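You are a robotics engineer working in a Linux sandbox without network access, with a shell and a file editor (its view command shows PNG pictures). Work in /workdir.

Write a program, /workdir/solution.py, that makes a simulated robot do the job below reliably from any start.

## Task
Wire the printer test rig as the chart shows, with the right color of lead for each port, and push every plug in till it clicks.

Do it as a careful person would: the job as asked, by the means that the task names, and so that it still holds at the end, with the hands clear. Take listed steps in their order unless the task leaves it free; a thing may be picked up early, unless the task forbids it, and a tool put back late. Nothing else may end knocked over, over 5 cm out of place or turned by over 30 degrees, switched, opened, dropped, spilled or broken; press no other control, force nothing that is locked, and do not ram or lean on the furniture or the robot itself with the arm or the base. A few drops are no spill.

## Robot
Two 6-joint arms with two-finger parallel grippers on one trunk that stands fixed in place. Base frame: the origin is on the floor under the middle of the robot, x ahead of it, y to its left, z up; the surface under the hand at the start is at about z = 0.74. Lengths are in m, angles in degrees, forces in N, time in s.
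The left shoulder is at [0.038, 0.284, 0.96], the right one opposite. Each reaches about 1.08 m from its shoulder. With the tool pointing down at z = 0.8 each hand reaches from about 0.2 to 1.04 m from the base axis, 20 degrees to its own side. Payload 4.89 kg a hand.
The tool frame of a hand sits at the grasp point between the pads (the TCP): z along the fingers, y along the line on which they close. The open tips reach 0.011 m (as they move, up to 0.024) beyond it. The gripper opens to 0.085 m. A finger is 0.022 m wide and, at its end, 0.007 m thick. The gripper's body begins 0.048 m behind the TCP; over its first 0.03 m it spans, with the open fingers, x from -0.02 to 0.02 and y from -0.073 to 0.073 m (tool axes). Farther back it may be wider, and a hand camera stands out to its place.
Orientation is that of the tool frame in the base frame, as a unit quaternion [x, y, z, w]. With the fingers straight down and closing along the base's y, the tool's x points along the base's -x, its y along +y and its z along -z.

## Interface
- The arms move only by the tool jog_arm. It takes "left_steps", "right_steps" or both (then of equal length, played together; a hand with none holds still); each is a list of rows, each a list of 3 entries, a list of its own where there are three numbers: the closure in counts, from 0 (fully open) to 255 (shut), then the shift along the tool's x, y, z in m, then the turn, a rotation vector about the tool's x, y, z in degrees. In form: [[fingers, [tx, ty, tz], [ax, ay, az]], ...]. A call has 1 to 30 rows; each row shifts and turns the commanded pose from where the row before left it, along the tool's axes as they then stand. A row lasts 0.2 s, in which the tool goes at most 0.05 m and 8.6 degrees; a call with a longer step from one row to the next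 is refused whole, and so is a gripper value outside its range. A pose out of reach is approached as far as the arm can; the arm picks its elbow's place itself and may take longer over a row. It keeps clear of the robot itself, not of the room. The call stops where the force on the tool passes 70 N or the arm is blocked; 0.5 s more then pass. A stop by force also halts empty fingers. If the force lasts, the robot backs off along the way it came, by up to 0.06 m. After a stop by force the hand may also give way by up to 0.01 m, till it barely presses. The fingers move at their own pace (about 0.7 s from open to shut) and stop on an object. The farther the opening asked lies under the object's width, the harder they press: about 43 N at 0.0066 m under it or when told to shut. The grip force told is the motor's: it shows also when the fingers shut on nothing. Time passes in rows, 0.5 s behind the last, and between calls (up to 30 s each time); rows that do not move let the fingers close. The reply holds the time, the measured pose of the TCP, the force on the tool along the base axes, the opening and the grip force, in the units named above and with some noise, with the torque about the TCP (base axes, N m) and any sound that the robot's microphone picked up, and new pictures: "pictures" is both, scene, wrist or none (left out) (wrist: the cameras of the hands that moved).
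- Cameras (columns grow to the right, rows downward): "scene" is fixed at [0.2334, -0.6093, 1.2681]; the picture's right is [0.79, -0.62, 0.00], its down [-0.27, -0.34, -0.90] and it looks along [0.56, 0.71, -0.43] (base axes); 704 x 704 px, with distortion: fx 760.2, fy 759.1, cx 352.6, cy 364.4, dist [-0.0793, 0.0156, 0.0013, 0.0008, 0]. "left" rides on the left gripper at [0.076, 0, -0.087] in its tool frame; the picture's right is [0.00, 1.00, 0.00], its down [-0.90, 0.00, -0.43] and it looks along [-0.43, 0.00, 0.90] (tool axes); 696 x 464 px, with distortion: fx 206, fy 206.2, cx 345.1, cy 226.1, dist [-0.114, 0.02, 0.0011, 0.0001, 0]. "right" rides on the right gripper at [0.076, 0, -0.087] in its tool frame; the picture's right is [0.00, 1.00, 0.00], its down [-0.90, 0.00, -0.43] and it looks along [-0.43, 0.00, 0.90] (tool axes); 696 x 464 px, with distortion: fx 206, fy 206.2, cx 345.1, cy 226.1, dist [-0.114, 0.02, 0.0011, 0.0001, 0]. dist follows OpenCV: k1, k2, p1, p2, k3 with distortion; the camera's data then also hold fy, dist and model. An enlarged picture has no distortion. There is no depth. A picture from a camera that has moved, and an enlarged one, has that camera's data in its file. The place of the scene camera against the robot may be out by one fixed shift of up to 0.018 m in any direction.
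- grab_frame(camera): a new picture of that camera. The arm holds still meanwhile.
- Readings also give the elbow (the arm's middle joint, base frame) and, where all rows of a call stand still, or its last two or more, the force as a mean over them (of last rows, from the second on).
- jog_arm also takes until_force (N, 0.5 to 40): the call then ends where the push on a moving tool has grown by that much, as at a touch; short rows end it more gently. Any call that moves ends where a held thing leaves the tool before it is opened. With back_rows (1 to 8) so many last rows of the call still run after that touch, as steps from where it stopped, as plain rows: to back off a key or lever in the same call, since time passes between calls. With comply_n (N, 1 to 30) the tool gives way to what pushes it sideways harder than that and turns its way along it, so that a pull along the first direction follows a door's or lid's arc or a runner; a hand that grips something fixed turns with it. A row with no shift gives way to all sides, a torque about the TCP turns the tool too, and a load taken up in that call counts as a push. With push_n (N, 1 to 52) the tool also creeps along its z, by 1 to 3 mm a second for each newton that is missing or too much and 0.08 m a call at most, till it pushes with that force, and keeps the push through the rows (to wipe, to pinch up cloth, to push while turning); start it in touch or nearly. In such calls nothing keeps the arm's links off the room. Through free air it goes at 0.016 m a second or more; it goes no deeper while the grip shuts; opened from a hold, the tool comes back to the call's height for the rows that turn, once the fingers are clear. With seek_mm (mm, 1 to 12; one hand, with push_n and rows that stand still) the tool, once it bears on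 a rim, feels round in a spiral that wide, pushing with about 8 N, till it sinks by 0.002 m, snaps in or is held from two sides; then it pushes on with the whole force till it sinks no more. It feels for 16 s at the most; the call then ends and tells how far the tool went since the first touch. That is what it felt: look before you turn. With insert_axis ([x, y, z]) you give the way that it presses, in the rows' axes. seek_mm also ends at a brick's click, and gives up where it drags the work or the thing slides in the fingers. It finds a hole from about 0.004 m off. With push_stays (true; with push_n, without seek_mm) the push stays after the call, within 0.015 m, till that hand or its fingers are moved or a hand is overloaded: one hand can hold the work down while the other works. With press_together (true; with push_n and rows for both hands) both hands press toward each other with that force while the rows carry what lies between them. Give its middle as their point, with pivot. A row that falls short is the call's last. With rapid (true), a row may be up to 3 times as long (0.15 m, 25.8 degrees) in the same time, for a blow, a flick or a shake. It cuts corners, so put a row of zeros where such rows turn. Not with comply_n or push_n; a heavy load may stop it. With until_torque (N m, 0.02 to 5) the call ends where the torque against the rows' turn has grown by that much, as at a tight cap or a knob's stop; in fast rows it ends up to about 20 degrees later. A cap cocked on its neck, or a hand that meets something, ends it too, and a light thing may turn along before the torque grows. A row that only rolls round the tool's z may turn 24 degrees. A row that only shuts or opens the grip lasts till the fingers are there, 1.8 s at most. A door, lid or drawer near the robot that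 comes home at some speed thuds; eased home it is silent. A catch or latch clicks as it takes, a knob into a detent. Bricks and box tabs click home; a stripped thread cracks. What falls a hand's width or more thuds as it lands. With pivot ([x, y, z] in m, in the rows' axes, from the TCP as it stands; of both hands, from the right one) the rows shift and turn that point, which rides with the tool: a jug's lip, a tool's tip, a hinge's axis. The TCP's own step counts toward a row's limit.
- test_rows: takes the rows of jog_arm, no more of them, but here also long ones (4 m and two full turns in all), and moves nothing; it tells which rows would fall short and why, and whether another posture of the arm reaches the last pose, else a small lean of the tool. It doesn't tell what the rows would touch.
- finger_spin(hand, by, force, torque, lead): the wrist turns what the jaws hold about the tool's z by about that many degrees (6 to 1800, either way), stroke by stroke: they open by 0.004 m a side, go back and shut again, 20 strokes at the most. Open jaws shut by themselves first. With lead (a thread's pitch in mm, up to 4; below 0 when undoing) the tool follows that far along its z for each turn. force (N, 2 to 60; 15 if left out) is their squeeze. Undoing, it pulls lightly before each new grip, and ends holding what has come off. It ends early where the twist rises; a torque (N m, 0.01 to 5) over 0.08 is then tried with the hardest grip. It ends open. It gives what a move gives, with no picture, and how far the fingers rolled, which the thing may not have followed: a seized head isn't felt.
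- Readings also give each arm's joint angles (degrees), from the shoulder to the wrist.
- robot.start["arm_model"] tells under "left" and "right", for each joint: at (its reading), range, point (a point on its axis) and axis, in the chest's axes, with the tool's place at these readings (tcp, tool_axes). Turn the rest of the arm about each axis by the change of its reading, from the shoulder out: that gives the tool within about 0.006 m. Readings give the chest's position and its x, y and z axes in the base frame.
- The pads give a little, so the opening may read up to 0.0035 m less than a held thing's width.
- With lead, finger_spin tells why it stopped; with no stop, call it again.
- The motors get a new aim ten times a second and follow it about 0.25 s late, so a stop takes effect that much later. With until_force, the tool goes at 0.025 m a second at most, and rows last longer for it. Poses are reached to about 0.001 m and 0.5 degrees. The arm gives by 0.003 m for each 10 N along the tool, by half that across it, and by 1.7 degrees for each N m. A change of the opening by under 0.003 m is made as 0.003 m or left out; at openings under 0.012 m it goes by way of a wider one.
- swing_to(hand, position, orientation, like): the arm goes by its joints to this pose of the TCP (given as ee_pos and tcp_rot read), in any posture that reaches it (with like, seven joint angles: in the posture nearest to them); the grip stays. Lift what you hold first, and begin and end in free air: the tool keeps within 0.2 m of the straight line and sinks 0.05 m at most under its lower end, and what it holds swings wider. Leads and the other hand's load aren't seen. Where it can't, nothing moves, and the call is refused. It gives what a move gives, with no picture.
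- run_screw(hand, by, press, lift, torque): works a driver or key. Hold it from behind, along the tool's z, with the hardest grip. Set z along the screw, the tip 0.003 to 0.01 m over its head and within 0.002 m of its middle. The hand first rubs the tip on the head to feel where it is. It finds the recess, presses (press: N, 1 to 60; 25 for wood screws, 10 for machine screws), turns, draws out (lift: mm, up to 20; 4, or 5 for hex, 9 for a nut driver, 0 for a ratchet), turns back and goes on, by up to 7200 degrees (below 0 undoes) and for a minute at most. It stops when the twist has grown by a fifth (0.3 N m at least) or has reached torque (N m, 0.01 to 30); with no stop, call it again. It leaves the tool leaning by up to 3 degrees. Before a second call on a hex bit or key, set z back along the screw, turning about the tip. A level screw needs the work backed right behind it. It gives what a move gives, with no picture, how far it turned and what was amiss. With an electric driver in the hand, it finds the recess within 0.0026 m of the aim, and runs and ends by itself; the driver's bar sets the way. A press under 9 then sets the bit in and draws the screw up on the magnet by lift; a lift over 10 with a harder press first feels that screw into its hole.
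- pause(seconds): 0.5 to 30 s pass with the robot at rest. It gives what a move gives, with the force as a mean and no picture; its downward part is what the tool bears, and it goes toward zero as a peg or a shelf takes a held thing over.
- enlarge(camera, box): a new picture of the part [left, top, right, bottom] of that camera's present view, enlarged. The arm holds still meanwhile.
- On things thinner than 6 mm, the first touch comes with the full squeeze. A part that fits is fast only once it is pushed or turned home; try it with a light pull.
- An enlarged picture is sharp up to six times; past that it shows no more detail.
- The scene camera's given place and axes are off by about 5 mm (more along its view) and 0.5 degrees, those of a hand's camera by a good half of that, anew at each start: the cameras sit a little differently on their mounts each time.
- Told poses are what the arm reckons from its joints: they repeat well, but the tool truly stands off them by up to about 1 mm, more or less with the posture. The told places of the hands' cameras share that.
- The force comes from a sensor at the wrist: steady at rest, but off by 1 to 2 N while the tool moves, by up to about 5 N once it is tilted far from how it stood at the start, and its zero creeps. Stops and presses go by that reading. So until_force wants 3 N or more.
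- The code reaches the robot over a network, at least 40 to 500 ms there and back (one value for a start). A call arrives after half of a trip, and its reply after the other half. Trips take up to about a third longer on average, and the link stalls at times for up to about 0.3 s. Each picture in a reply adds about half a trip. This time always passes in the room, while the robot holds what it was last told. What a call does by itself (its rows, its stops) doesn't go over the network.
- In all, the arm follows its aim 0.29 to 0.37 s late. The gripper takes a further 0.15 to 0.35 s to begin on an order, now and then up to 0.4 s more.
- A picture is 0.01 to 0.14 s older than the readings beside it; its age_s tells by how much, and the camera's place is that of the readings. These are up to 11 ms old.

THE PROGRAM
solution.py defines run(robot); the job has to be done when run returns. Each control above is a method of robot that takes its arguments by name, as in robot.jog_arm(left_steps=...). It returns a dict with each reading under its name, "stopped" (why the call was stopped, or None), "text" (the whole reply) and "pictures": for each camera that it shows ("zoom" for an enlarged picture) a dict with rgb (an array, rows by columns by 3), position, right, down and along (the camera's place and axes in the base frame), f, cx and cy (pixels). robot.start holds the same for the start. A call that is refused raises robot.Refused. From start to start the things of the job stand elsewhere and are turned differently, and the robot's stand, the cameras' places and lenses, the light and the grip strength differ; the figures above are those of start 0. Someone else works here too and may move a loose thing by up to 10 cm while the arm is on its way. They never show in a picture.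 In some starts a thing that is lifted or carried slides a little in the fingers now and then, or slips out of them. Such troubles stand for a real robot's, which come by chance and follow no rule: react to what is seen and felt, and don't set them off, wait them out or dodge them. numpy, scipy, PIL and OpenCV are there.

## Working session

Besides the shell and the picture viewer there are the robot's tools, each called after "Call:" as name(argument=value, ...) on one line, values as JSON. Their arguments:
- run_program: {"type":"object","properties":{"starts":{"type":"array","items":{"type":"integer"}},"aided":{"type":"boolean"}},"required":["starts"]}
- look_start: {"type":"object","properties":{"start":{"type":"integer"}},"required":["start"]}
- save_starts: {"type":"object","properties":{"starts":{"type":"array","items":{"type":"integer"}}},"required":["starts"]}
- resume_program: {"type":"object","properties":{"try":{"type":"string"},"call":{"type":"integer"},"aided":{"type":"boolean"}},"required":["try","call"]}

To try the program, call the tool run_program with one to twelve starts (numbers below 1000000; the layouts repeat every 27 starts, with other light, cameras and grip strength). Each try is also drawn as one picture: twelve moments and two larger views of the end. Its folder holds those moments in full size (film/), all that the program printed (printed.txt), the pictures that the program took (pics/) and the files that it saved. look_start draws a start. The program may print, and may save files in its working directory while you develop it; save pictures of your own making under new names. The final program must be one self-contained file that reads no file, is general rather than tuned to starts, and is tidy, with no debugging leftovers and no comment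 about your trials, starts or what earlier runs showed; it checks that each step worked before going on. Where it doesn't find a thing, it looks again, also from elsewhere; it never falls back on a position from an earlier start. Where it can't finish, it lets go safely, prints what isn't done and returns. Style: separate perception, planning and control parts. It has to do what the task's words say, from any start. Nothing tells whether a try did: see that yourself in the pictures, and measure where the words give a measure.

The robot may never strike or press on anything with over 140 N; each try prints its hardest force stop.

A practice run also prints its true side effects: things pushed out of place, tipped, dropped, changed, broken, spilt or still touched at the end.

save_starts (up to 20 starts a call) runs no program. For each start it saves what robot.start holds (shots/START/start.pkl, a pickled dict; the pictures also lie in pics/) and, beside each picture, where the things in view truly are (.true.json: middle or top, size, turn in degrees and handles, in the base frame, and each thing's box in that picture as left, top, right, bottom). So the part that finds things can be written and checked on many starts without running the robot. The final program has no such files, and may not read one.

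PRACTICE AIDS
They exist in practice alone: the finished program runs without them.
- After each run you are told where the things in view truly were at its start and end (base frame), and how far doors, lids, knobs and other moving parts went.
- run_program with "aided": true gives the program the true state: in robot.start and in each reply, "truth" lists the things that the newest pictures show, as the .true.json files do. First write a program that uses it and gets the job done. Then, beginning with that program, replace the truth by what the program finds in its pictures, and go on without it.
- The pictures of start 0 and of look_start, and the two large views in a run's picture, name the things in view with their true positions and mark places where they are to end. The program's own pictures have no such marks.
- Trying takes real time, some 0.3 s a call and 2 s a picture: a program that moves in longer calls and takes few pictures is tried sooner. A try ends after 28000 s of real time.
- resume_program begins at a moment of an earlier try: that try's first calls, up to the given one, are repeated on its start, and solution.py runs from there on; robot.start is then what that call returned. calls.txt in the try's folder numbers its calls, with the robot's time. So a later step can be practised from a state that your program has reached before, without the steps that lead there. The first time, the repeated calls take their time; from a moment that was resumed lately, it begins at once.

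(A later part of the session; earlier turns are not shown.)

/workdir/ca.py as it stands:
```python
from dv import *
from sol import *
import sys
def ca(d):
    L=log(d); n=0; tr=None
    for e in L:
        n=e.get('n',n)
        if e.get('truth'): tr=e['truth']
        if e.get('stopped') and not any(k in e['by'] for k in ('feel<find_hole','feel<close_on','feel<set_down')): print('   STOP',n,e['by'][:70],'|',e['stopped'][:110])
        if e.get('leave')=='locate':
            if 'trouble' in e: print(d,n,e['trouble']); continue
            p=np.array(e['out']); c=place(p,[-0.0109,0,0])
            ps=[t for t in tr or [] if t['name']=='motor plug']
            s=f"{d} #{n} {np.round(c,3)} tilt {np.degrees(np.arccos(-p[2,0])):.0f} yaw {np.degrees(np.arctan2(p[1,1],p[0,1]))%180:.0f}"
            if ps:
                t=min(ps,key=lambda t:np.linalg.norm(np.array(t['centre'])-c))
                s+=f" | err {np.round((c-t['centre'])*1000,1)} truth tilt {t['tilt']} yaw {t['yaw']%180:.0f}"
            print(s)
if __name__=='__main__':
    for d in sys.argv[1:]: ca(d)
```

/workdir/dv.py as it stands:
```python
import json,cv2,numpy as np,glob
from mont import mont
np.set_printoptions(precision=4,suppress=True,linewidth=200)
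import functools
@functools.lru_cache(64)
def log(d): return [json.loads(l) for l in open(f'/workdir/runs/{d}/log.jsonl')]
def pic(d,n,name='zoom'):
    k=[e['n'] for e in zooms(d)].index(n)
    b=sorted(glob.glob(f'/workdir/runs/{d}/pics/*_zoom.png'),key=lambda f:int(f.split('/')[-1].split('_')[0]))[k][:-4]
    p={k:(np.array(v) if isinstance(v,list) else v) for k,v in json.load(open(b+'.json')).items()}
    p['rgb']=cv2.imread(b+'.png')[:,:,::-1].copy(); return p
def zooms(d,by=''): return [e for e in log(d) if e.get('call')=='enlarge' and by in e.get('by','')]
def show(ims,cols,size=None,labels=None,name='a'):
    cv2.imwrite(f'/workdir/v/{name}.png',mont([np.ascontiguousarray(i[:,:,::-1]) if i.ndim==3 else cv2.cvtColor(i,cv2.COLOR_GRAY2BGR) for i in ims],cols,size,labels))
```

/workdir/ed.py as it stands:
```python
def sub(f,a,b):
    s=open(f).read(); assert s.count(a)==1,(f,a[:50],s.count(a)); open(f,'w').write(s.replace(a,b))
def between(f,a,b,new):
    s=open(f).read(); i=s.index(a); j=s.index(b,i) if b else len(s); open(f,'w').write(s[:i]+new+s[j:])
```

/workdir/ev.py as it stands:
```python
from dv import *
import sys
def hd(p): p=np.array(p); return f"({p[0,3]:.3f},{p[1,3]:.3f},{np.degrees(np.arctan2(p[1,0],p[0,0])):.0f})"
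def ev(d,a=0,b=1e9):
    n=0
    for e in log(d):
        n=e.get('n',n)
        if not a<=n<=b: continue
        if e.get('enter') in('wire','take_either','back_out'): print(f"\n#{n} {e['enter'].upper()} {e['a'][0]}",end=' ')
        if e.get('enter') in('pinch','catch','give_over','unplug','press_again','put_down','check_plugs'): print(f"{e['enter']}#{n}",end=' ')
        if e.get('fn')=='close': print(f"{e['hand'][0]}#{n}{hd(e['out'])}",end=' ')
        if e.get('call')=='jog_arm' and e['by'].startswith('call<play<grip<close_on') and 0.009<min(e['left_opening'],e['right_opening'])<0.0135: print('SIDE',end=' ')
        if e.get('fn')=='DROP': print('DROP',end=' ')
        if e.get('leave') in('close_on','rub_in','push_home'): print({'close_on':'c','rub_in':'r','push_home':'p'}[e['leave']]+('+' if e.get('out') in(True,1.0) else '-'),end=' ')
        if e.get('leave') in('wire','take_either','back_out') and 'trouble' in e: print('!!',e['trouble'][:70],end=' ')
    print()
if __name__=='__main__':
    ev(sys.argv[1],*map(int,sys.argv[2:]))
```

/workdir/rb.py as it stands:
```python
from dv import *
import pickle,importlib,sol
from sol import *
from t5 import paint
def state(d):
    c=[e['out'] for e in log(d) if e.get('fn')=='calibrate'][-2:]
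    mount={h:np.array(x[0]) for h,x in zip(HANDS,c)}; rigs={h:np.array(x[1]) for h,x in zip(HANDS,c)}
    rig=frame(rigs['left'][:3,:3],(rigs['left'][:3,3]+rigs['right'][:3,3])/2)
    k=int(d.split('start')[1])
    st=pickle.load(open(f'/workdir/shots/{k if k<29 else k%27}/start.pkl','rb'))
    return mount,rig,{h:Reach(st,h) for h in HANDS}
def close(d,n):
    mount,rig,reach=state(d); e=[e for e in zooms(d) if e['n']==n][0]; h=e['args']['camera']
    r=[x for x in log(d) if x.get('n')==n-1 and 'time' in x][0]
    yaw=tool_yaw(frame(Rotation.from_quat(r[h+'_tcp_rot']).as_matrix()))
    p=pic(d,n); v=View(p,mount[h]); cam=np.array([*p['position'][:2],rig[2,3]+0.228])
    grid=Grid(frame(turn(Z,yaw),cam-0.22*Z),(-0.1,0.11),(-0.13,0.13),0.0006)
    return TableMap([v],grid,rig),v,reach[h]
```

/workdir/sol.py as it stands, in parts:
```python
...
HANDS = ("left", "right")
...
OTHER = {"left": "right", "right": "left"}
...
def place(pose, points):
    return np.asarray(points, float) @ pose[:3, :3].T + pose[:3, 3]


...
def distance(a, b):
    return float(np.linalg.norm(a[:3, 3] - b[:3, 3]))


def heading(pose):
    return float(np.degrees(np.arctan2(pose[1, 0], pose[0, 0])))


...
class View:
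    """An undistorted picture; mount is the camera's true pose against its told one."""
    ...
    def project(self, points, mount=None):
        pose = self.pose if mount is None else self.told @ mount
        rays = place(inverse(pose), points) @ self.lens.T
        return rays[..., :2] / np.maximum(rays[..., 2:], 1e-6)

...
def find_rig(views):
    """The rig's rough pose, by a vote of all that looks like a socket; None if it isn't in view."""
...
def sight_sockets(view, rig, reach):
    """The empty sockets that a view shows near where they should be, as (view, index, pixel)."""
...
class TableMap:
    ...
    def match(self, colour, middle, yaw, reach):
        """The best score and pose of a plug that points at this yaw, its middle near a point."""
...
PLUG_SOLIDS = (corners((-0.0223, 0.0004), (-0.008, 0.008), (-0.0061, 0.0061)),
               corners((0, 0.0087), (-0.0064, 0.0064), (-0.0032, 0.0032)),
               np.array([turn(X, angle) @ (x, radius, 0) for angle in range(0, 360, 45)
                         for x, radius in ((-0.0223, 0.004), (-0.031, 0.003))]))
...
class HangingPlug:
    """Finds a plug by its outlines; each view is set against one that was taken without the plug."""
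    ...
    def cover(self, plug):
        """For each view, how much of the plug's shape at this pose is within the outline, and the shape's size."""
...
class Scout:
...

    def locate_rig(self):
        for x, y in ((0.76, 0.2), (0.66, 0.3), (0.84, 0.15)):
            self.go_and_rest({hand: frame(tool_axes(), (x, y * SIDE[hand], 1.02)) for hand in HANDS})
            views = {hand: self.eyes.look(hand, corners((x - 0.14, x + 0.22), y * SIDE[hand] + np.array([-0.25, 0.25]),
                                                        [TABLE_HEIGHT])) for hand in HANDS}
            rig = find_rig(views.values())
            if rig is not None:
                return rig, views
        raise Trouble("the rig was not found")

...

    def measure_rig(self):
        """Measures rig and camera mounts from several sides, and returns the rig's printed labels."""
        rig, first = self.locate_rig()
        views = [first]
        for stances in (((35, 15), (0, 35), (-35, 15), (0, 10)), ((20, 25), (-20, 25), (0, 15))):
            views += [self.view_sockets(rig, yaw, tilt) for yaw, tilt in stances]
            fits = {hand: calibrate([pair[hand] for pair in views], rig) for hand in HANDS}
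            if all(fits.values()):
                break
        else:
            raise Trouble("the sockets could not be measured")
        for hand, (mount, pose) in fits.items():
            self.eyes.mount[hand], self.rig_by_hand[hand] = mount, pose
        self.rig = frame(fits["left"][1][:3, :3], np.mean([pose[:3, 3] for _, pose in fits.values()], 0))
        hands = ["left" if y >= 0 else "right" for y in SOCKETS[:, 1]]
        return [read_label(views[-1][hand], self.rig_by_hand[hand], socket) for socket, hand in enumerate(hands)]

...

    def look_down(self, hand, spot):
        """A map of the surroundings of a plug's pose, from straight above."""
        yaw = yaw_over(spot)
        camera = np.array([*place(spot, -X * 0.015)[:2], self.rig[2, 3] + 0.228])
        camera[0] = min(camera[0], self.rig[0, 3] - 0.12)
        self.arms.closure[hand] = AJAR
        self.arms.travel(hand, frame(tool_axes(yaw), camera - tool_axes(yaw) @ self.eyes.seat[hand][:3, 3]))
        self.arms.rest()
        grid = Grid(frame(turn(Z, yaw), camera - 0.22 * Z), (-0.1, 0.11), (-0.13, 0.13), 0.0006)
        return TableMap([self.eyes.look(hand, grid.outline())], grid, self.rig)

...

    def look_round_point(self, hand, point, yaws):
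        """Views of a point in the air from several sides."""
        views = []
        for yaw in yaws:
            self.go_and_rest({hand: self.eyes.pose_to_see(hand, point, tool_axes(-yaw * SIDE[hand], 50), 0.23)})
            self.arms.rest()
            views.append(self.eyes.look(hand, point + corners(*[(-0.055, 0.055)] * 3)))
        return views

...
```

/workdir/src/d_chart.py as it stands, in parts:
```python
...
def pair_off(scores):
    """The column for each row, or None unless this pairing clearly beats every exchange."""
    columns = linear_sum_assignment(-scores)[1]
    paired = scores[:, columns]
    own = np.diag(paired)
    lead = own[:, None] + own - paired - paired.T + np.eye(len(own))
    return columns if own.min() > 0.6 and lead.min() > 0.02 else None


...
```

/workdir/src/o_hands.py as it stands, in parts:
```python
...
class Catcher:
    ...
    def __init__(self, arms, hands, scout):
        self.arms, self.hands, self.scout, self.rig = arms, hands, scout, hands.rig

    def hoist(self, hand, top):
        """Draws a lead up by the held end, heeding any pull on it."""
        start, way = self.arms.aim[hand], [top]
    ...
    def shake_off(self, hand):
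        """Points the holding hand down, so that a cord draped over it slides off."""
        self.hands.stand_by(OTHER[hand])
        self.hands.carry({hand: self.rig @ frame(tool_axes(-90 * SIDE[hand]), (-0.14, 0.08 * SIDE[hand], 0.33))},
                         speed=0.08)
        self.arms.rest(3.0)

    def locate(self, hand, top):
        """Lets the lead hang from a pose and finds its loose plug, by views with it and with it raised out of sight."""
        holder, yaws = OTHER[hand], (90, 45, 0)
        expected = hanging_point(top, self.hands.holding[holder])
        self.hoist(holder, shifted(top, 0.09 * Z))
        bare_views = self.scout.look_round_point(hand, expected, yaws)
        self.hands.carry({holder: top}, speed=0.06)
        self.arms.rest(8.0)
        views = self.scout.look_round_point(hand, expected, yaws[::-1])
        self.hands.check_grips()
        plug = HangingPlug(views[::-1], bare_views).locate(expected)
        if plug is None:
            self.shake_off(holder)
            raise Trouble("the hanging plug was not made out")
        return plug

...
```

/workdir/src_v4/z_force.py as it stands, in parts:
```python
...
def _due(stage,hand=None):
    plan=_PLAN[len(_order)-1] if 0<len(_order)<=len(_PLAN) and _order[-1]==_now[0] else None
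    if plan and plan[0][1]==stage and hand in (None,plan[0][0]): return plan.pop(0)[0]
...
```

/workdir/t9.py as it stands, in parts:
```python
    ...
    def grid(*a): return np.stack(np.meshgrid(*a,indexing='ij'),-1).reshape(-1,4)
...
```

```bash
cd /workdir && python - <<'E'
from ed import *
sub('src/d_chart.py','own.min() > 0.6 and lead.min() > 0.02','own.min() > 0.8 and lead.min() > 0.03')
E
python build.py; cat > mg.py <<'E'
from rb import *
import sys,sol
def mg(d):
    L=log(d); mount,rig,reach=state(d); s=d
    zs=zooms(d,'locate_rig'); best=[]
    pk=sol.peak
    def pk2(x):
        r=pk(x); best.append(r[0]); return r
    sol.peak=pk2; r=sol.find_rig([View(pic(d,z['n']),np.eye(4)) for z in zs[-2:]]); sol.peak=pk
    s+=f" rig n{len(zs)} {max(best):.1f} off {distance(r,rig)*1000:.1f}"
    for h in HANDS:
        vs=[View(pic(d,z['n']),mount[h]) for z in zooms(d,'measure_rig') if z['args']['camera']==h]
        s+=f" {h[0]} {len(vs)}v {sum(len(sight_sockets(v,rig,0.003)) for v in vs)}"
    sc=[]
    for z in zooms(d,'look_down'):
        T,v,_=close(d,z['n']); e=[e for e in L[L.index(z):] if e.get('fn')=='close' or 'call' in e][1]
        if e.get('fn')=='close':
            p=np.array(e['out']); sc.append((round(T.match(e['colour'],place(p,-X*0.012)*[1,1,0]+[0,0,T.grid.plane[2,3]],heading(p),0.002)[0],2),e['colour']))
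        else: sc.append((0,'again'))
    s+=f" close {sorted(sc)[:2]}"
    zs=zooms(d,'look_round_point'); outs=[e for e in L if e.get('leave')=='locate']; cv=[]
    for k,e in enumerate(outs):
        six=[View(pic(d,z['n']),mount[z['args']['camera']]) for z in zs[6*k:6*k+6]]
        i,n=HangingPlug(six[3:][::-1],six[:3]).cover(np.array(e['out'])); cv.append(np.round(i/n,2).tolist())
    s+=f" hang {cv}"
    s+=f" empty {[e['out'] for e in L if e.get('leave')=='empty_sockets']}"
    print(s,flush=True)
for d in sys.argv[1:]: mg(d)
E
python mg.py $(ls runs | grep -E '^022_') 2>&1 | cut -c1-330
```

```text
022_start12 rig n2 9.6 off 1.4 l 5v 33 r 5v 30 close [(0.86, 'white'), (0.88, 'white')] hang [[0.94, 0.93, 0.86], [0.96, 0.94, 0.94]] empty ['set()']
022_start13 rig n2 9.4 off 2.0 l 5v 32 r 5v 31 close [(0.85, 'white'), (0.87, 'white')] hang [[0.96, 0.93, 0.95], [0.94, 0.96, 0.95]] empty ['set()']
022_start14 rig n2 9.6 off 1.6 l 5v 32 r 5v 32 close [(0.88, 'white'), (0.88, 'white')] hang [[0.71, 0.95, 0.8], [0.93, 0.97, 0.95], [0.96, 0.95, 0.94], [0.89, 0.94, 0.92]] empty ['set()']
022_start15 rig n2 9.7 off 2.1 l 5v 33 r 5v 28 close [(0.84, 'white'), (0.88, 'white')] hang [[0.95, 0.97, 0.95], [0.96, 0.95, 0.95], [0.96, 0.93, 0.79], [0.93, 0.96, 0.95], [0.94, 0.96, 0.95]] empty ['set()']
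022_start16 rig n2 9.6 off 2.8 l 5v 33 r 5v 29 close [(0.84, 'white'), (0.9, 'white')] hang [[0.97, 0.97, 0.96], [0.98, 0.96, 0.96], [0.96, 0.95, 0.95], [0.77, 0.94, 0.8]] empty ['set()']
022_start17 rig n2 9.8 off 2.1 l 5v 33 r 5v 29 close [(0.87, 'white'), (0.91, 'white')] hang [[0.97, 0.95, 0.96], [0.92, 0.96, 0.94], [0.95, 0.94, 0.94]] empty ['set()']
022_start18 rig n2 9.3 off 2.4 l 5v 33 r 5v 30 close [(0.87, 'white'), (0.9, 'white')] hang [[0.93, 0.96, 0.94], [0.93, 0.97, 0.94], [0.95, 0.94, 0.94], [0.94, 0.94, 0.92]] empty ['set()']
022_start19 rig n2 9.7 off 1.3 l 5v 32 r 5v 30 close [(0.88, 'white'), (0.88, 'white')] hang [[0.97, 0.97, 0.96], [0.72, 0.94, 0.85], [0.95, 0.95, 0.95], [0.94, 0.94, 0.96], [0.96, 0.96, 0.94]] empty ['set()']
022_start20 rig n2 8.9 off 1.6 l 5v 34 r 5v 31 close [(0.88, 'white'), (0.91, 'white')] hang [[0.94, 0.94, 0.94], [0.95, 0.96, 0.93]] empty ['set()']
022_start21 rig n2 9.8 off 1.9 l 5v 34 r 5v 28 close [(0.86, 'white'), (0.9, 'white')] hang [[0.93, 0.94, 0.93], [0.97, 0.96, 0.96]] empty ['set()']
022_start22 rig n2 8.2 off 1.4 l 5v 33 r 5v 30 close [(0.87, 'white'), (0.89, 'white')] hang [[0.96, 0.97, 0.95], [0.96, 0.95, 0.93], [0.91, 0.95, 0.95], [0.97, 0.98, 0.96]] empty ['set()']
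022_start23 rig n2 9.6 off 1.1 l 5v 30 r 5v 31 close [(0.86, 'white'), (0.9, 'white')] hang [[0.87, 0.95, 0.82], [0.94, 0.97, 0.94]] empty ['set()']
```

```bash
cd /workdir && cat > hv.py <<'E'
from rb import *
import sys,sol
ims=[]
for a in sys.argv[1:]:
    d,k=a.split(':'); k=int(k)
    L=log(d); mount,rig,reach=state(d)
    zs=zooms(d,'look_round_point'); e=[e for e in L if e.get('leave')=='locate'][k]
    six=[View(pic(d,z['n']),mount[z['args']['camera']]) for z in zs[6*k:6*k+6]]
    H=HangingPlug(six[3:][::-1],six[:3])
    for v,o in zip(H.views,H.outlines):
        im=v.rgb.copy(); m=np.uint8(np.dstack([o]*3)*255)
        for s in PLUG_SOLIDS: cv2.polylines(m,[cv2.convexHull(np.int32(v.project(place(np.array(e['out']),s))))],True,(255,0,0),2)
        ims+=[im,m]
show(ims,6,(260,200))
E
python hv.py 022_start14:0 022_start16:3 022_start19:1 022_start23:0 022_start15:2
```

```text
(no output)
```

View /workdir/v/a.png

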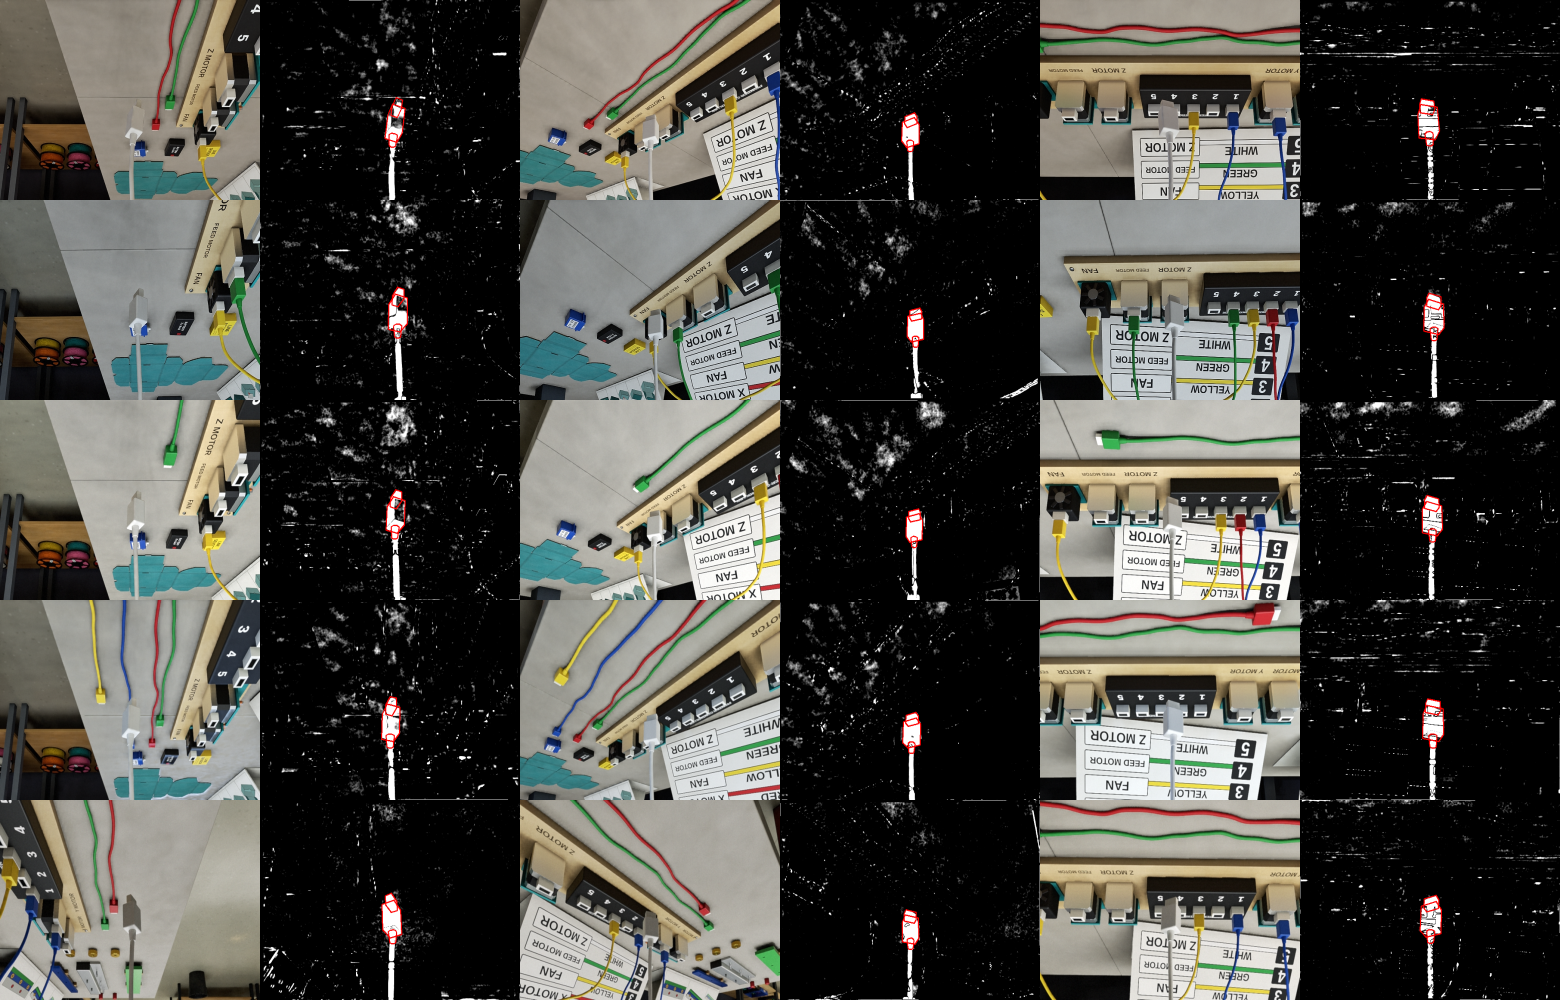

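```bash
cd /workdir && python - <<'E'
from ed import *
O='src/o_hands.py'
sub(O,'''        self.arms, self.hands, self.scout, self.rig = arms, hands, scout, hands.rig

    def hoist(''','''        self.arms, self.hands, self.scout, self.rig = arms, hands, scout, hands.rig
        self.sides = [(90, 45, 0), (75, 35, 8)]

    def hoist(''')
sub(O,'holder, yaws = OTHER[hand], (90, 45, 0)','holder, yaws = OTHER[hand], self.sides[0]')
sub(O,'''        if plug is None:
            self.shake_off(holder)
''','''        if plug is None:
            self.sides.reverse()
            self.shake_off(holder)
''')
E
python build.py; cat src/z_force.py
```

```text
# forced drops, for trying the recovery
def _drop(s,hand):
    note(fn='DROP',hand=hand); s.arms.grip(hand,AJAR); s.arms.rest(1.0); s.arms.grip(hand,SHUT); s.check_grips()
_order=[]
def _due(stage,hand=None):
    plan=_PLAN[len(_order)-1] if 0<len(_order)<=len(_PLAN) and _order[-1]==_now[0] else None
    if plan and plan[0][1]==stage and hand in (None,plan[0][0]): return plan.pop(0)[0]
_now=[None]
_lift=Hands.lift
def _lift2(s,hand,plug,tool,fit):
    _lift(s,hand,plug,tool,fit)
    if _due('lift',hand): _drop(s,hand)
Hands.lift=_lift2
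_gather=Job.gather
def _gather2(s,colour):
    _now[0]=colour
    if colour not in _order: _order.append(colour)
    _gather(s,colour)
    h=_due('misfit')
    if h: s.hands.misfits.add(h); raise Trouble('forced misfit')
    h=_due('carry')
    if h:
        ys=[SOCKETS[k,1] for k in s.chart[colour]]
        s.hands.carry({hand: carrying_pose(s.rig, hand, sum(ys) / 2) for hand in HANDS}); _drop(s.hands,h)
Job.gather=_gather2
_fh=Plugger.find_hole
def _fh2(s,hand,home):
    if _due('rig',hand): _drop(s.hands,hand)
    return _fh(s,hand,home)
Plugger.find_hole=_fh2
_work=Job.choose_lead
def _cl(s):
    if len(_order)>=len(_PLAN) and not set(_order)&set(s.unwired()): return None
    return _work(s)
Job.choose_lead=_cl
_loc=Catcher.locate
def _loc2(s,hand,top):
    if _due('top',OTHER[hand]): s.hoist(OTHER[hand],top); _drop(s.hands,OTHER[hand])
    return _loc(s,hand,top)
Catcher.locate=_loc2
_cg=PickPlanner.can_grasp
def _cg2(s):
    plan=_PLAN[len(_order)-1] if 0<len(_order)<=len(_PLAN) and _order[-1]==s.colour else None
    return False if plan and plan[0][1] in('crowd','cord') else _cg(s)
PickPlanner.can_grasp=_cg2
_pp=PickPlanner.pinch
def _pp2(s):
    if _due('cord'):
        cl=s.clear; cnt=[0]
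        def c(p,m): cnt[0]+=1; return cnt[0]>22 and cl(p,m)
        s.clear=c
    _due('crowd')
    return _pp(s)
PickPlanner.pinch=_pp2
MOST_SETBACKS=9
_PLAN=[[('right','lift'),('left','top')],[('left','cord')],[('left','carry'),('right','top')],[('left','crowd')]]
```

```bash
cd /workdir && python - <<'E'
from ed import *
F='src/z_force.py'
between(F,'MOST_SETBACKS=9',None,'''_hl=HangingPlug.locate
def _hl2(s,e):
    return None if _due('blind') else _hl(s,e)
HangingPlug.locate=_hl2
MOST_SETBACKS=11
_PLAN=[[('right','lift'),('left','blind')],[('left','carry'),('right','top')],[('right','lift'),('left','top')]]
''')
E
python build.py z_dev.py z_force.py; python -c "import solution" ; rm -f log.jsonl
```

```text
(no output)
```

Call:
run_program(starts=[24,25,26,2], aided=true)

```text
start 24: the program ran to its end; ended at 907 s after 466 calls; force stops 0; side effects: none; picture: runs/023_start24/film.png
truly, at the start (base frame, m): motor lead middle [0.679, -0.123, 0.743]; motor plug middle [0.68, 0.1, 0.746], turned 0.0 degrees; motor plug middle [0.679, -0.347, 0.746], turned 180.0 degrees; motor lead middle [0.738, -0.138, 0.743]; motor plug middle [0.729, 0.085, 0.746], turned 2.0 degrees; motor plug middle [0.746, -0.362, 0.746], turned -178.0 degrees; motor lead middle [0.645, -0.006, 0.743]; motor plug middle [0.643, 0.217, 0.746], turned 0.0 degrees; motor plug middle [0.646, -0.23, 0.746], turned -180.0 degrees; motor lead middle [0.755, -0.033, 0.743]; motor plug middle [0.75, 0.191, 0.746], turned 1.0 degrees; motor plug middle [0.759, -0.256, 0.746], turned -179.0 degrees; motor lead middle [0.699, -0.042, 0.743]; motor plug middle [0.692, 0.182, 0.746], turned 2.0 degrees; motor plug middle [0.705, -0.265, 0.746], turned -178.0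 degrees; knurled nut middle [0.74, 0.28, 0.747], turned -90.0 degrees
truly, at the end (base frame, m): motor lead middle [0.869, 0.03, 0.916]; motor plug middle [0.827, 0.07, 0.818], turned 90.0 degrees; motor plug middle [0.845, 0.004, 0.8], turned 90.0 degrees; motor lead middle [0.9, 0.033, 0.839]; motor plug middle [0.845, -0.028, 0.8], turned -90.0 degrees; motor plug middle [0.827, 0.135, 0.818], turned -90.0 degrees; motor lead middle [0.88, -0.189, 0.889]; motor plug middle [0.844, -0.061, 0.8], turned 90.0 degrees; motor plug middle [0.827, -0.32, 0.818], turned 91.0 degrees; motor lead middle [0.755, -0.033, 0.743]; motor plug middle [0.75, 0.19, 0.746], turned 1.0 degrees; motor plug middle [0.759, -0.257, 0.746], turned -179.0 degrees; motor lead middle [0.7, -0.042, 0.743]; motor plug middle [0.692, 0.182, 0.746], turned 2.0 degrees; motor plug middle [0.705, -0.265, 0.746], turned -178.0 degrees; servo middle [0.712, -0.46, 0.749], turned -84.0 degrees
With the yellow lead, a plug slipped from the right hand.
With the yellow lead, the hanging plug was not made out.
With the red lead, a plug slipped from the left hand.
With the red lead, a plug slipped from the right hand.
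With the red lead, a plug did not click into its socket.
With the blue lead, a plug slipped from the right hand.
Not done: these leads are not wired: white, green.

start 25: the program ran to its end; ended at 951 s after 470 calls; force stops 2, the hardest at 98 N; side effects: rig red lead a on the floor; rig red lead b on the floor; picture: runs/023_start25/film.png
truly, at the start (base frame, m): motor lead middle [0.643, -0.072, 0.743]; motor plug middle [0.672, 0.149, 0.746], turned -10.0 degrees; motor plug middle [0.618, -0.295, 0.746], turned 174.0 degrees; motor lead middle [0.739, -0.074, 0.743]; motor plug middle [0.737, 0.15, 0.746], turned 1.0 degrees; motor plug middle [0.741, -0.297, 0.746], turned -179.0 degrees; motor lead middle [0.645, 0.065, 0.743]; motor plug middle [0.673, 0.286, 0.746], turned -7.0 degrees; motor plug middle [0.621, -0.157, 0.746], turned 173.0 degrees; motor lead middle [0.762, 0.018, 0.743]; motor plug middle [0.762, 0.241, 0.746], turned 0.0 degrees; motor plug middle [0.762, -0.206, 0.746], turned -180.0 degrees; motor lead middle [0.714, 0.024, 0.743]; motor plug middle [0.721, 0.247, 0.746], turned -2.0 degrees; motor plug middle [0.707, -0.2, 0.746], turned 178.0 degrees; knurled nut middle [0.74, 0.33, 0.747], turned -90.0 degrees
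truly, at the end (base frame, m): motor lead middle [0.725, -0.019, 0.748]; motor plug middle [0.722, -0.146, 0.748], turned 130.0 degrees; motor plug middle [0.679, -0.056, 0.754], turned -64.0 degrees; motor lead middle [0.532, 0.082, 0.005]; motor plug middle [0.349, 0.024, 0.006], turned -43.0 degrees; motor plug middle [0.714, -0.006, 0.008], turned 51.0 degrees; motor lead middle [0.624, 0.067, 0.743]; motor plug middle [0.672, 0.284, 0.746], turned -9.0 degrees; motor plug middle [0.609, -0.152, 0.746], turned -171.0 degrees; motor lead middle [0.761, 0.018, 0.743]; motor plug middle [0.762, 0.241, 0.746], turned -1.0 degrees; motor plug middle [0.762, -0.206, 0.746], turned 180.0 degrees; motor lead middle [0.893, -0.112, 0.899]; motor plug middle [0.844, -0.074, 0.8], turned 90.0 degrees; motor plug middle [0.827, -0.14, 0.817], turned 90.0 degrees; servo middle [0.712, -0.41, 0.749], turned -84.0 degrees
truly, parts that move: mailer left front ear turns from 90 (shut) to 0 (open) degrees: -0 at the start, -0 to -0 on the way, -0 at the end
With the white lead, a plug slipped from the right hand.
With the white lead, the hanging plug was not made out.
With the red lead, a plug slipped from the left hand.
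With the red lead, a plug slipped from the right hand.
With the blue lead, a plug slipped from the right hand.
With the blue lead, a plug slipped from the left hand.
With the blue lead, there is no room to take a plug.
With the blue lead, a plug did not click into its socket.
With the blue lead, a hand did not get where it was sent.
With the blue lead, a hand did not get where it was sent.
With the blue lead, a hand did not get where it was sent.
With the blue lead, a hand did not get where it was sent.
A step went wrong: a hand did not get where it was sent.
A step went wrong: a move was cut short (stopped in row 5 (left hand): the force on the tool passed its limit at 70 N (the readings are from after the stop) (hand on the other arm); the commanded pose is now the measured one).
A step went wrong: a move was cut short (stopped in row 4 (right hand): the force on the tool passed its limit at 98 N (the readings are from after the stop) (hand on the other arm); the commanded pose is now the measured one).
Not done: these leads are not wired: green, yellow, red, blue.

start 26: the program ran to its end; ended at 1006 s after 525 calls; force stops 0; side effects: none; picture: runs/023_start26/film.png
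truly, at the start (base frame, m): motor lead middle [0.725, -0.042, 0.744]; motor plug middle [0.754, 0.176, 0.746], turned -19.0 degrees; motor plug middle [0.743, -0.264, 0.746], turned -171.0 degrees; motor lead middle [0.781, 0.004, 0.743]; motor plug middle [0.781, 0.227, 0.746], turned 0.0 degrees; motor plug middle [0.781, -0.22, 0.746], turned 180.0 degrees; motor lead middle [0.697, 0.122, 0.743]; motor plug middle [0.726, 0.343, 0.746], turned -5.0 degrees; motor plug middle [0.673, -0.1, 0.746], turned 173.0 degrees; motor lead middle [0.812, 0.04, 0.743]; motor plug middle [0.812, 0.263, 0.746], turned 0.0 degrees; motor plug middle [0.812, -0.184, 0.746], turned 180.0 degrees; motor lead middle [0.728, 0.062, 0.743]; motor plug middle [0.694, 0.281, 0.746], turned -2.0 degrees; motor plug middle [0.754, -0.156, 0.746], turned 173.0 degrees; servo middle [0.762, -0.36, 0.749], turned -84.0 degrees
truly, at the end (base frame, m): motor lead middle [0.961, 0.135, 0.867]; motor plug middle [0.877, 0.17, 0.817], turned 90.0 degrees; motor plug middle [0.894, 0.104, 0.8], turned 89.0 degrees; motor lead middle [0.902, 0.11, 0.854]; motor plug middle [0.877, 0.235, 0.817], turned 90.0 degrees; motor plug middle [0.893, 0.072, 0.8], turned 90.0 degrees; motor lead middle [0.882, -0.094, 0.809]; motor plug middle [0.894, 0.04, 0.8], turned 89.0 degrees; motor plug middle [0.877, -0.22, 0.817], turned 91.0 degrees; motor lead middle [0.944, -0.073, 0.894]; motor plug middle [0.894, 0.008, 0.8], turned 90.0 degrees; motor plug middle [0.877, -0.155, 0.817], turned 90.0 degrees; motor lead middle [0.936, -0.034, 0.9]; motor plug middle [0.894, -0.024, 0.799], turned 90.0 degrees; motor plug middle [0.877, -0.09, 0.817], turned 90.0 degrees; servo middle [0.762, -0.36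, 0.749], turned -84.0 degrees
truly, parts that move: mailer left inner wall turns from 90 (shut) to 0 (open) degrees: -0 at the start, -0 to -0 on the way, -0 at the end
With the blue lead, a plug slipped from the right hand.
With the blue lead, the hanging plug was not made out.
With the white lead, a plug slipped from the left hand.
With the white lead, a plug slipped from the right hand.
With the white lead, the white plug is not where it was.
With the white lead, the white plug is not where it was.
All leads are wired.

start 2: the program ran to its end; ended at 1411 s after 615 calls; force stops 2, the hardest at 83 N; side effects: none; picture: runs/023_start2/film.png
truly, at the start (base frame, m): motor lead middle [0.652, -0.073, 0.744]; motor plug middle [0.686, 0.143, 0.746], turned -17.0 degrees; motor plug middle [0.677, -0.292, 0.746], turned -167.0 degrees; motor lead middle [0.731, -0.046, 0.743]; motor plug middle [0.731, 0.177, 0.746], turned 0.0 degrees; motor plug middle [0.731, -0.27, 0.746], turned 180.0 degrees; motor lead middle [0.634, -0.078, 0.743]; motor plug middle [0.629, 0.145, 0.746], turned 1.0 degrees; motor plug middle [0.64, -0.301, 0.746], turned -179.0 degrees; motor lead middle [0.762, -0.01, 0.743]; motor plug middle [0.762, 0.213, 0.746], turned 0.0 degrees; motor plug middle [0.762, -0.234, 0.746], turned 180.0 degrees; motor lead middle [0.685, -0.012, 0.743]; motor plug middle [0.669, 0.21, 0.746], turned 1.0 degrees; motor plug middle [0.694, -0.235, 0.746], turned 180.0 degrees; servo middle [0.712, -0.41, 0.749], turned -84.0 degrees
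truly, at the end (base frame, m): motor lead middle [0.902, 0.096, 0.884]; motor plug middle [0.827, 0.12, 0.818], turned -91.0 degrees; motor plug middle [0.844, 0.054, 0.799], turned -90.0 degrees; motor lead middle [0.904, 0.101, 0.875]; motor plug middle [0.827, 0.185, 0.817], turned 90.0 degrees; motor plug middle [0.844, 0.021, 0.8], turned 92.0 degrees; motor lead middle [0.609, -0.139, 0.74]; motor plug middle [0.676, -0.075, 0.75], turned 20.0 degrees; motor plug middle [0.692, -0.175, 0.753], turned -81.0 degrees; motor lead middle [0.762, -0.01, 0.743]; motor plug middle [0.762, 0.213, 0.746], turned 0.0 degrees; motor plug middle [0.762, -0.234, 0.746], turned -180.0 degrees; motor lead middle [0.685, -0.012, 0.743]; motor plug middle [0.669, 0.21, 0.746], turned 7.0 degrees; motor plug middle [0.694, -0.235, 0.746], turned 180.0 degrees; servo middle [0.712, -0.41, 0.749], turned -84.0 degrees
truly, parts that move: mailer left inner wall turns from 90 (shut) to 0 (open) degrees: -0 at the start, -0 to -0 on the way, -0 at the end; mailer left front ear turns from 90 (shut) to 0 (open) degrees: -0 at the start, -0 to -0 on the way, -0 at the end
With the red lead, a plug slipped from the right hand.
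With the red lead, the hanging plug was not made out.
With the blue lead, a plug slipped from the left hand.
With the blue lead, a plug slipped from the right hand.
With the blue lead, a plug could not be grasped.
With the yellow lead, a plug slipped from the right hand.
With the yellow lead, a plug slipped from the left hand.
With the yellow lead, a hand did not get where it was sent.
With the yellow lead, a hand did not get where it was sent.
With the yellow lead, a hand did not get where it was sent.
With the yellow lead, a hand did not get where it was sent.
With the yellow lead, a hand did not get where it was sent.
A step went wrong: a move was cut short (stopped in row 24 (right hand): the force on the tool passed its limit at 83 N (the readings are from after the stop) (hand on the other arm); the commanded pose is now the measured one).
A step went wrong: a move was cut short (stopped in row 12 (right hand): the force on the tool passed its limit at 70 N (the readings are from after the stop); the commanded pose is now the measured one).
Not done: these leads are not wired: white, green, yellow.
```

```bash
cd /workdir; for s in 24 25 26 2; do echo "== $s"; python ev.py 023_start$s | cut -c1-260; python ca.py 023_start$s | cut -c1-220; done; cat tr.py
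```

```text
== 24

#30 WIRE yellow l#33(0.644,0.228,90) c+ r#40(0.648,-0.259,-92) c+ DROP !! a plug slipped from the right hand 
#47 BACK_OUT yellow 
#48 WIRE yellow catch#48 !! the hanging plug was not made out 
#83 BACK_OUT yellow 
#84 WIRE yellow catch#84 r+ p+ r+ p+ 
#144 WIRE red l#147(0.729,0.096,92) c+ r#154(0.748,-0.391,-90) catch#154 DROP !! a plug slipped from the left hand 
#193 BACK_OUT red 
#194 WIRE red catch#194 DROP !! a plug slipped from the right hand 
#204 BACK_OUT red 
#212 WIRE red r#216(0.738,-0.049,-12) l#220(0.738,-0.050,-12) pinch#221 r#224(0.738,-0.050,-12) c+ catch#228 give_over#263 catch#267 r- r- r+ p- unplug#311 !! a plug did not click into its socket 
#312 BACK_OUT red 
#313 WIRE red give_over#313 catch#317 r+ p+ r+ p+ 
#373 WIRE blue l#376(0.681,0.112,87) r#379(0.680,-0.356,-95) c+ DROP !! a plug slipped from the right hand 
#386 BACK_OUT blue 
#394 WIRE blue l#397(0.680,0.136,87) r#400(0.686,-0.332,-92) c+ catch#404 r+ p+ r+ p+ 
023_start24 83 the hanging plug was not made out
023_start24 #116 [0.708 0.05  0.88 ] tilt 5 yaw 129 | err [0.1 0.7 2.9] truth tilt 6 yaw 119
023_start24 #186 [0.696 0.044 0.88 ] tilt 1 yaw 132 | err [0.4 1.6 2.2] truth tilt 2 yaw 119
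023_start24 #260 [ 0.723 -0.059  0.867] tilt 18 yaw 48 | err [-0.1  0.5  0.3] truth tilt 17 yaw 65
023_start24 #295 [0.71  0.056 0.894] tilt 70 yaw 176 | err [0.1 1.5 2.3] truth tilt 72 yaw 172
023_start24 #345 [ 0.745 -0.033  0.897] tilt 17 yaw 177 | err [-0.2  1.   1. ] truth tilt 17 yaw 177
023_start24 #436 [ 0.692 -0.042  0.88 ] tilt 0 yaw 67 | err [0.  0.6 0.8] truth tilt 2 yaw 66
== 25

#30 WIRE white l#33(0.722,0.258,87) c+ r#40(0.705,-0.230,-95) c+ DROP !! a plug slipped from the right hand 
#47 BACK_OUT white 
#48 WIRE white catch#48 !! the hanging plug was not made out 
#83 BACK_OUT white 
#84 WIRE white catch#84 r+ p+ r+ p+ 
#144 WIRE red l#147(0.737,0.161,90) c+ r#154(0.740,-0.327,-92) c+ DROP !! a plug slipped from the left hand 
#162 BACK_OUT red 
#163 WIRE red catch#163 DROP !! a plug slipped from the right hand 
#173 BACK_OUT red 
#181 WIRE blue l#184(0.676,0.150,58) c+ r#191(0.618,-0.307,-98) c+ DROP !! a plug slipped from the right hand 
#198 BACK_OUT blue 
#199 WIRE blue catch#199 DROP !! a plug slipped from the left hand 
#208 BACK_OUT blue 
#216 WIRE blue r#220(0.666,0.012,-40) l#224(0.781,0.098,-60) pinch#225 r#228(0.780,0.097,-62) !! there is no room to take a plug 
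#228 BACK_OUT blue 
#236 WIRE blue r#240(0.666,0.012,-40) l#244(0.781,0.098,-60) pinch#245 l#248(0.666,0.013,-40) c+ catch#252 give_over#287 catch#291 unplug#325 !! a plug did not click into its socket 
#326 BACK_OUT blue 
#327 WIRE blue give_over#327 catch#331 !! a hand did not get where it was sent 
#361 BACK_OUT blue 
#362 WIRE blue catch#362 !! a hand did not get where it was sent 
#392 BACK_OUT blue 
#393 WIRE blue catch#393 !! a hand did not get where it was sent 
#423 BACK_OUT blue 
#424 WIRE blue catch#424 !! a hand did not get where it was sent 
#454 BACK_OUT blue put_down#455 put_down#457 put_down#458 
023_start25 83 the hanging plug was not made out
023_start25 #116 [0.699 0.049 0.882] tilt 6 yaw 113 | err [-0.2  0.4  0.7] truth tilt 5 yaw 118
023_start25 #284 [0.714 0.056 0.874] tilt 7 yaw 112 | err [-0.9  0.1  0.9] truth tilt 8 yaw 111
023_start25 #319 [ 0.706 -0.047  0.902] tilt 82 yaw 166 | err [ 0.6 -0.2 -0.5] truth tilt 83 yaw 167
023_start25 #359 [ 0.709 -0.054  0.899] tilt 57 yaw 118 | err [-0.3  0.8  0.6] truth tilt 59 yaw 125
023_start25 #390 [ 0.709 -0.055  0.897] tilt 58 yaw 119 | err [ 0.3 -0.1 -0.5] truth tilt 59 yaw 125
023_start25 #421 [ 0.71  -0.055  0.897] tilt 58 yaw 121 | err [ 0.6 -0.   0.4] truth tilt 59 yaw 125
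023_start25 #452 [ 0.711 -0.055  0.897] tilt 59 yaw 121 | err [ 0.3 -0.4 -0.2] truth tilt 59 yaw 125
   STOP 458 call<play<move<carry<put_down<g<insist<attempt<work | stopped in row 5 (left hand): the force on the tool passed its limit at 70 N (the readings are from after the 
   STOP 462 call<play<move<put_down<g<insist<attempt<work | stopped in row 4 (right hand): the force on the tool passed its limit at 98 N (the readings are from after the
== 26

#30 WIRE blue l#33(0.758,0.187,70) c+ r#40(0.745,-0.282,-82) c+ DROP !! a plug slipped from the right hand 
#47 BACK_OUT blue 
#48 WIRE blue catch#48 !! the hanging plug was not made out 
#83 BACK_OUT blue 
#84 WIRE blue catch#84 r+ p+ r+ p+ 
#144 WIRE white l#147(0.694,0.294,88) c+ r#154(0.755,-0.182,-96) c+ DROP !! a plug slipped from the left hand 
#162 BACK_OUT white 
#163 WIRE white catch#163 DROP !! a plug slipped from the right hand 
#173 BACK_OUT white 
#181 WIRE white !! the white plug is not where it was 
#194 BACK_OUT white 
#202 WIRE white !! the white plug is not where it was 
#215 BACK_OUT white 
#223 WIRE green l#226(0.813,0.276,88) r#229(0.811,-0.195,-90) pinch#230 l#233(0.813,0.276,88) c+ catch#237 give_over#272 catch#276 r+ p+ r+ p+ 
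#332 WIRE yellow l#335(0.727,0.355,85) c+ r#342(0.671,-0.127,-96) c+ r+ p+ r+ p+ 
#371 WIRE red l#374(0.781,0.239,90) c+ r#381(0.780,-0.249,-95) c+ r+ p+ r+ p+ 
#410 WIRE white r#414(0.740,-0.058,-101) r#418(0.819,-0.073,-142) pinch#419 r#422(0.739,-0.058,-101) SIDE c+ catch#426 give_over#461 catch#465 r+ p+ r+ p+ check_plugs#515 
023_start26 83 the hanging plug was not made out
023_start26 #116 [0.744 0.045 0.879] tilt 1 yaw 114 | err [-0.3 -0.3  0.3] truth tilt 2 yaw 117
023_start26 #269 [0.772 0.056 0.862] tilt 1 yaw 118 | err [-0.9  0.2 -0.6] truth tilt 2 yaw 116
023_start26 #304 [ 0.74  -0.043  0.883] tilt 1 yaw 68 | err [0.9 1.  0.1] truth tilt 1 yaw 66
023_start26 #458 [ 0.781 -0.039  0.875] tilt 6 yaw 116 | err [ 0.4  1.  -1. ] truth tilt 6 yaw 117
023_start26 #493 [0.742 0.051 0.895] tilt 18 yaw 70 | err [-0.6 -0.2 -0.1] truth tilt 18 yaw 70
== 2

#30 WIRE red l#33(0.730,0.189,90) c+ r#40(0.731,-0.299,-92) c+ DROP !! a plug slipped from the right hand 
#47 BACK_OUT red 
#48 WIRE red catch#48 !! the hanging plug was not made out 
#83 BACK_OUT red 
#84 WIRE red catch#84 r+ p+ r+ p+ 
#144 WIRE blue l#147(0.688,0.154,73) r#150(0.679,-0.303,-78) c+ catch#154 DROP !! a plug slipped from the left hand 
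#193 BACK_OUT blue 
#194 WIRE blue catch#194 DROP !! a plug slipped from the right hand 
#204 BACK_OUT blue 
#212 WIRE blue r#216(0.705,-0.135,-81) r#220(0.757,-0.084,5) pinch#221 l#224(0.705,-0.135,-81) c- l#232(0.705,-0.135,-81) c- !! a plug could not be grasped 
#237 BACK_OUT blue 
#246 WIRE blue r#250(0.706,-0.135,-81) r#254(0.757,-0.084,5) pinch#255 l#258(0.706,-0.135,-79) c+ catch#262 give_over#300 catch#304 r+ p+ r+ p+ 
#360 WIRE yellow l#363(0.628,0.156,92) c+ r#370(0.642,-0.330,-88) c+ DROP !! a plug slipped from the right hand 
#377 BACK_OUT yellow 
#378 WIRE yellow catch#378 DROP !! a plug slipped from the left hand 
#387 BACK_OUT yellow 
#395 WIRE yellow l#399(0.719,0.094,-45) SIDE c+ catch#403 give_over#441 catch#445 !! a hand did not get where it was sent 
#475 BACK_OUT yellow 
#476 WIRE yellow catch#476 !! a hand did not get where it was sent 
#506 BACK_OUT yellow 
#507 WIRE yellow catch#507 !! a hand did not get where it was sent 
#537 BACK_OUT yellow 
#538 WIRE yellow catch#538 !! a hand did not get where it was sent 
#568 BACK_OUT yellow 
#569 WIRE yellow catch#569 !! a hand did not get where it was sent 
#599 BACK_OUT yellow put_down#600 put_down#601 put_down#602 
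023_start2 83 the hanging plug was not made out
023_start2 #116 [0.703 0.047 0.878] tilt 5 yaw 117 | err [ 0.5 -0.  -0.7] truth tilt 5 yaw 118
023_start2 #186 [ 0.691 -0.043  0.88 ] tilt 1 yaw 67 | err [-0.4  0.1  0.1] truth tilt 2 yaw 65
023_start2 #297 [0.736 0.059 0.866] tilt 14 yaw 103 | err [ 0.   0.5 -0.1] truth tilt 15 yaw 99
023_start2 #332 [ 0.693 -0.058  0.892] tilt 4 yaw 84 | err [-0.3  0.3  0.2] truth tilt 6 yaw 84
023_start2 #438 [0.729 0.034 0.9  ] tilt 43 yaw 131 | err [-0.1  0.2  0.6] truth tilt 43 yaw 131
023_start2 #473 [ 0.72  -0.063  0.899] tilt 44 yaw 127 | err [-0.1 -0.1 -0.8] truth tilt 45 yaw 125
023_start2 #504 [ 0.721 -0.062  0.899] tilt 45 yaw 127 | err [ 0.1 -0.  -0.4] truth tilt 45 yaw 124
023_start2 #535 [ 0.723 -0.063  0.898] tilt 45 yaw 125 | err [ 0.7  0.2 -0.1] truth tilt 45 yaw 124
023_start2 #566 [ 0.722 -0.063  0.899] tilt 45 yaw 125 | err [ 0.1  0.5 -0. ] truth tilt 45 yaw 124
023_start2 #597 [ 0.723 -0.063  0.899] tilt 45 yaw 127 | err [-0.4  0.5 -0.5] truth tilt 45 yaw 124
   STOP 601 call<play<move<carry<put_down<g<insist<attempt<work | stopped in row 24 (right hand): the force on the tool passed its limit at 83 N (the readings are from after th
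   STOP 602 call<play<move<carry<put_down<g<insist<attempt<work | stopped in row 12 (right hand): the force on the tool passed its limit at 70 N (the readings are from after th
   STOP 605 call<play<feel<put_down<g<insist<attempt<work | stopped in row 3 (right hand): the force on the tool changed by as much as was asked (hand on the other arm); 
from dv import *
import sys
def tr(d,a,b):
    L=log(d); home=None; n=0
    for e in L:
        n=e.get('n',n)
        if e.get('fn')=='home': home=np.array(e['out']); hand=e['hand']
        if a<=n<=b and e.get('call') in('jog_arm','pause') and home is not None:
            by=[x for x in e['by'].split('<') if x not in('call','play','g','move','press','carry')][:2]
            print(n,'<'.join(by)[:24].ljust(24),np.round((np.array(e[hand+'_ee_pos'])-home[:3,3])*1000,1),np.round(e[hand+'_wrist_force'],0),e[hand+'_opening'],e.get('heard') or '',(e.get('stopped') or '')[:30])
if __name__=='__main__':
    a=sys.argv[1:]
    for i in range(0,len(a),3): print('--',a[i]); tr(a[i],int(a[i+1]),int(a[i+2]))
```

```bash
cd /workdir && cat > hv2.py <<'E'
from rb import *
import sys,sol
ims=[]
for a in sys.argv[1:]:
    d,n=a.split(':'); n=int(n)
    zs=[z for z in zooms(d,'look_round_point') if z['n']<=n][-3:]
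    ims+=[pic(d,z['n'])['rgb'] for z in zs]
show(ims,3,(480,360))
E
python hv2.py 023_start25:319 023_start25:359 023_start2:473 023_start24:295
```

```text
(no output)
```

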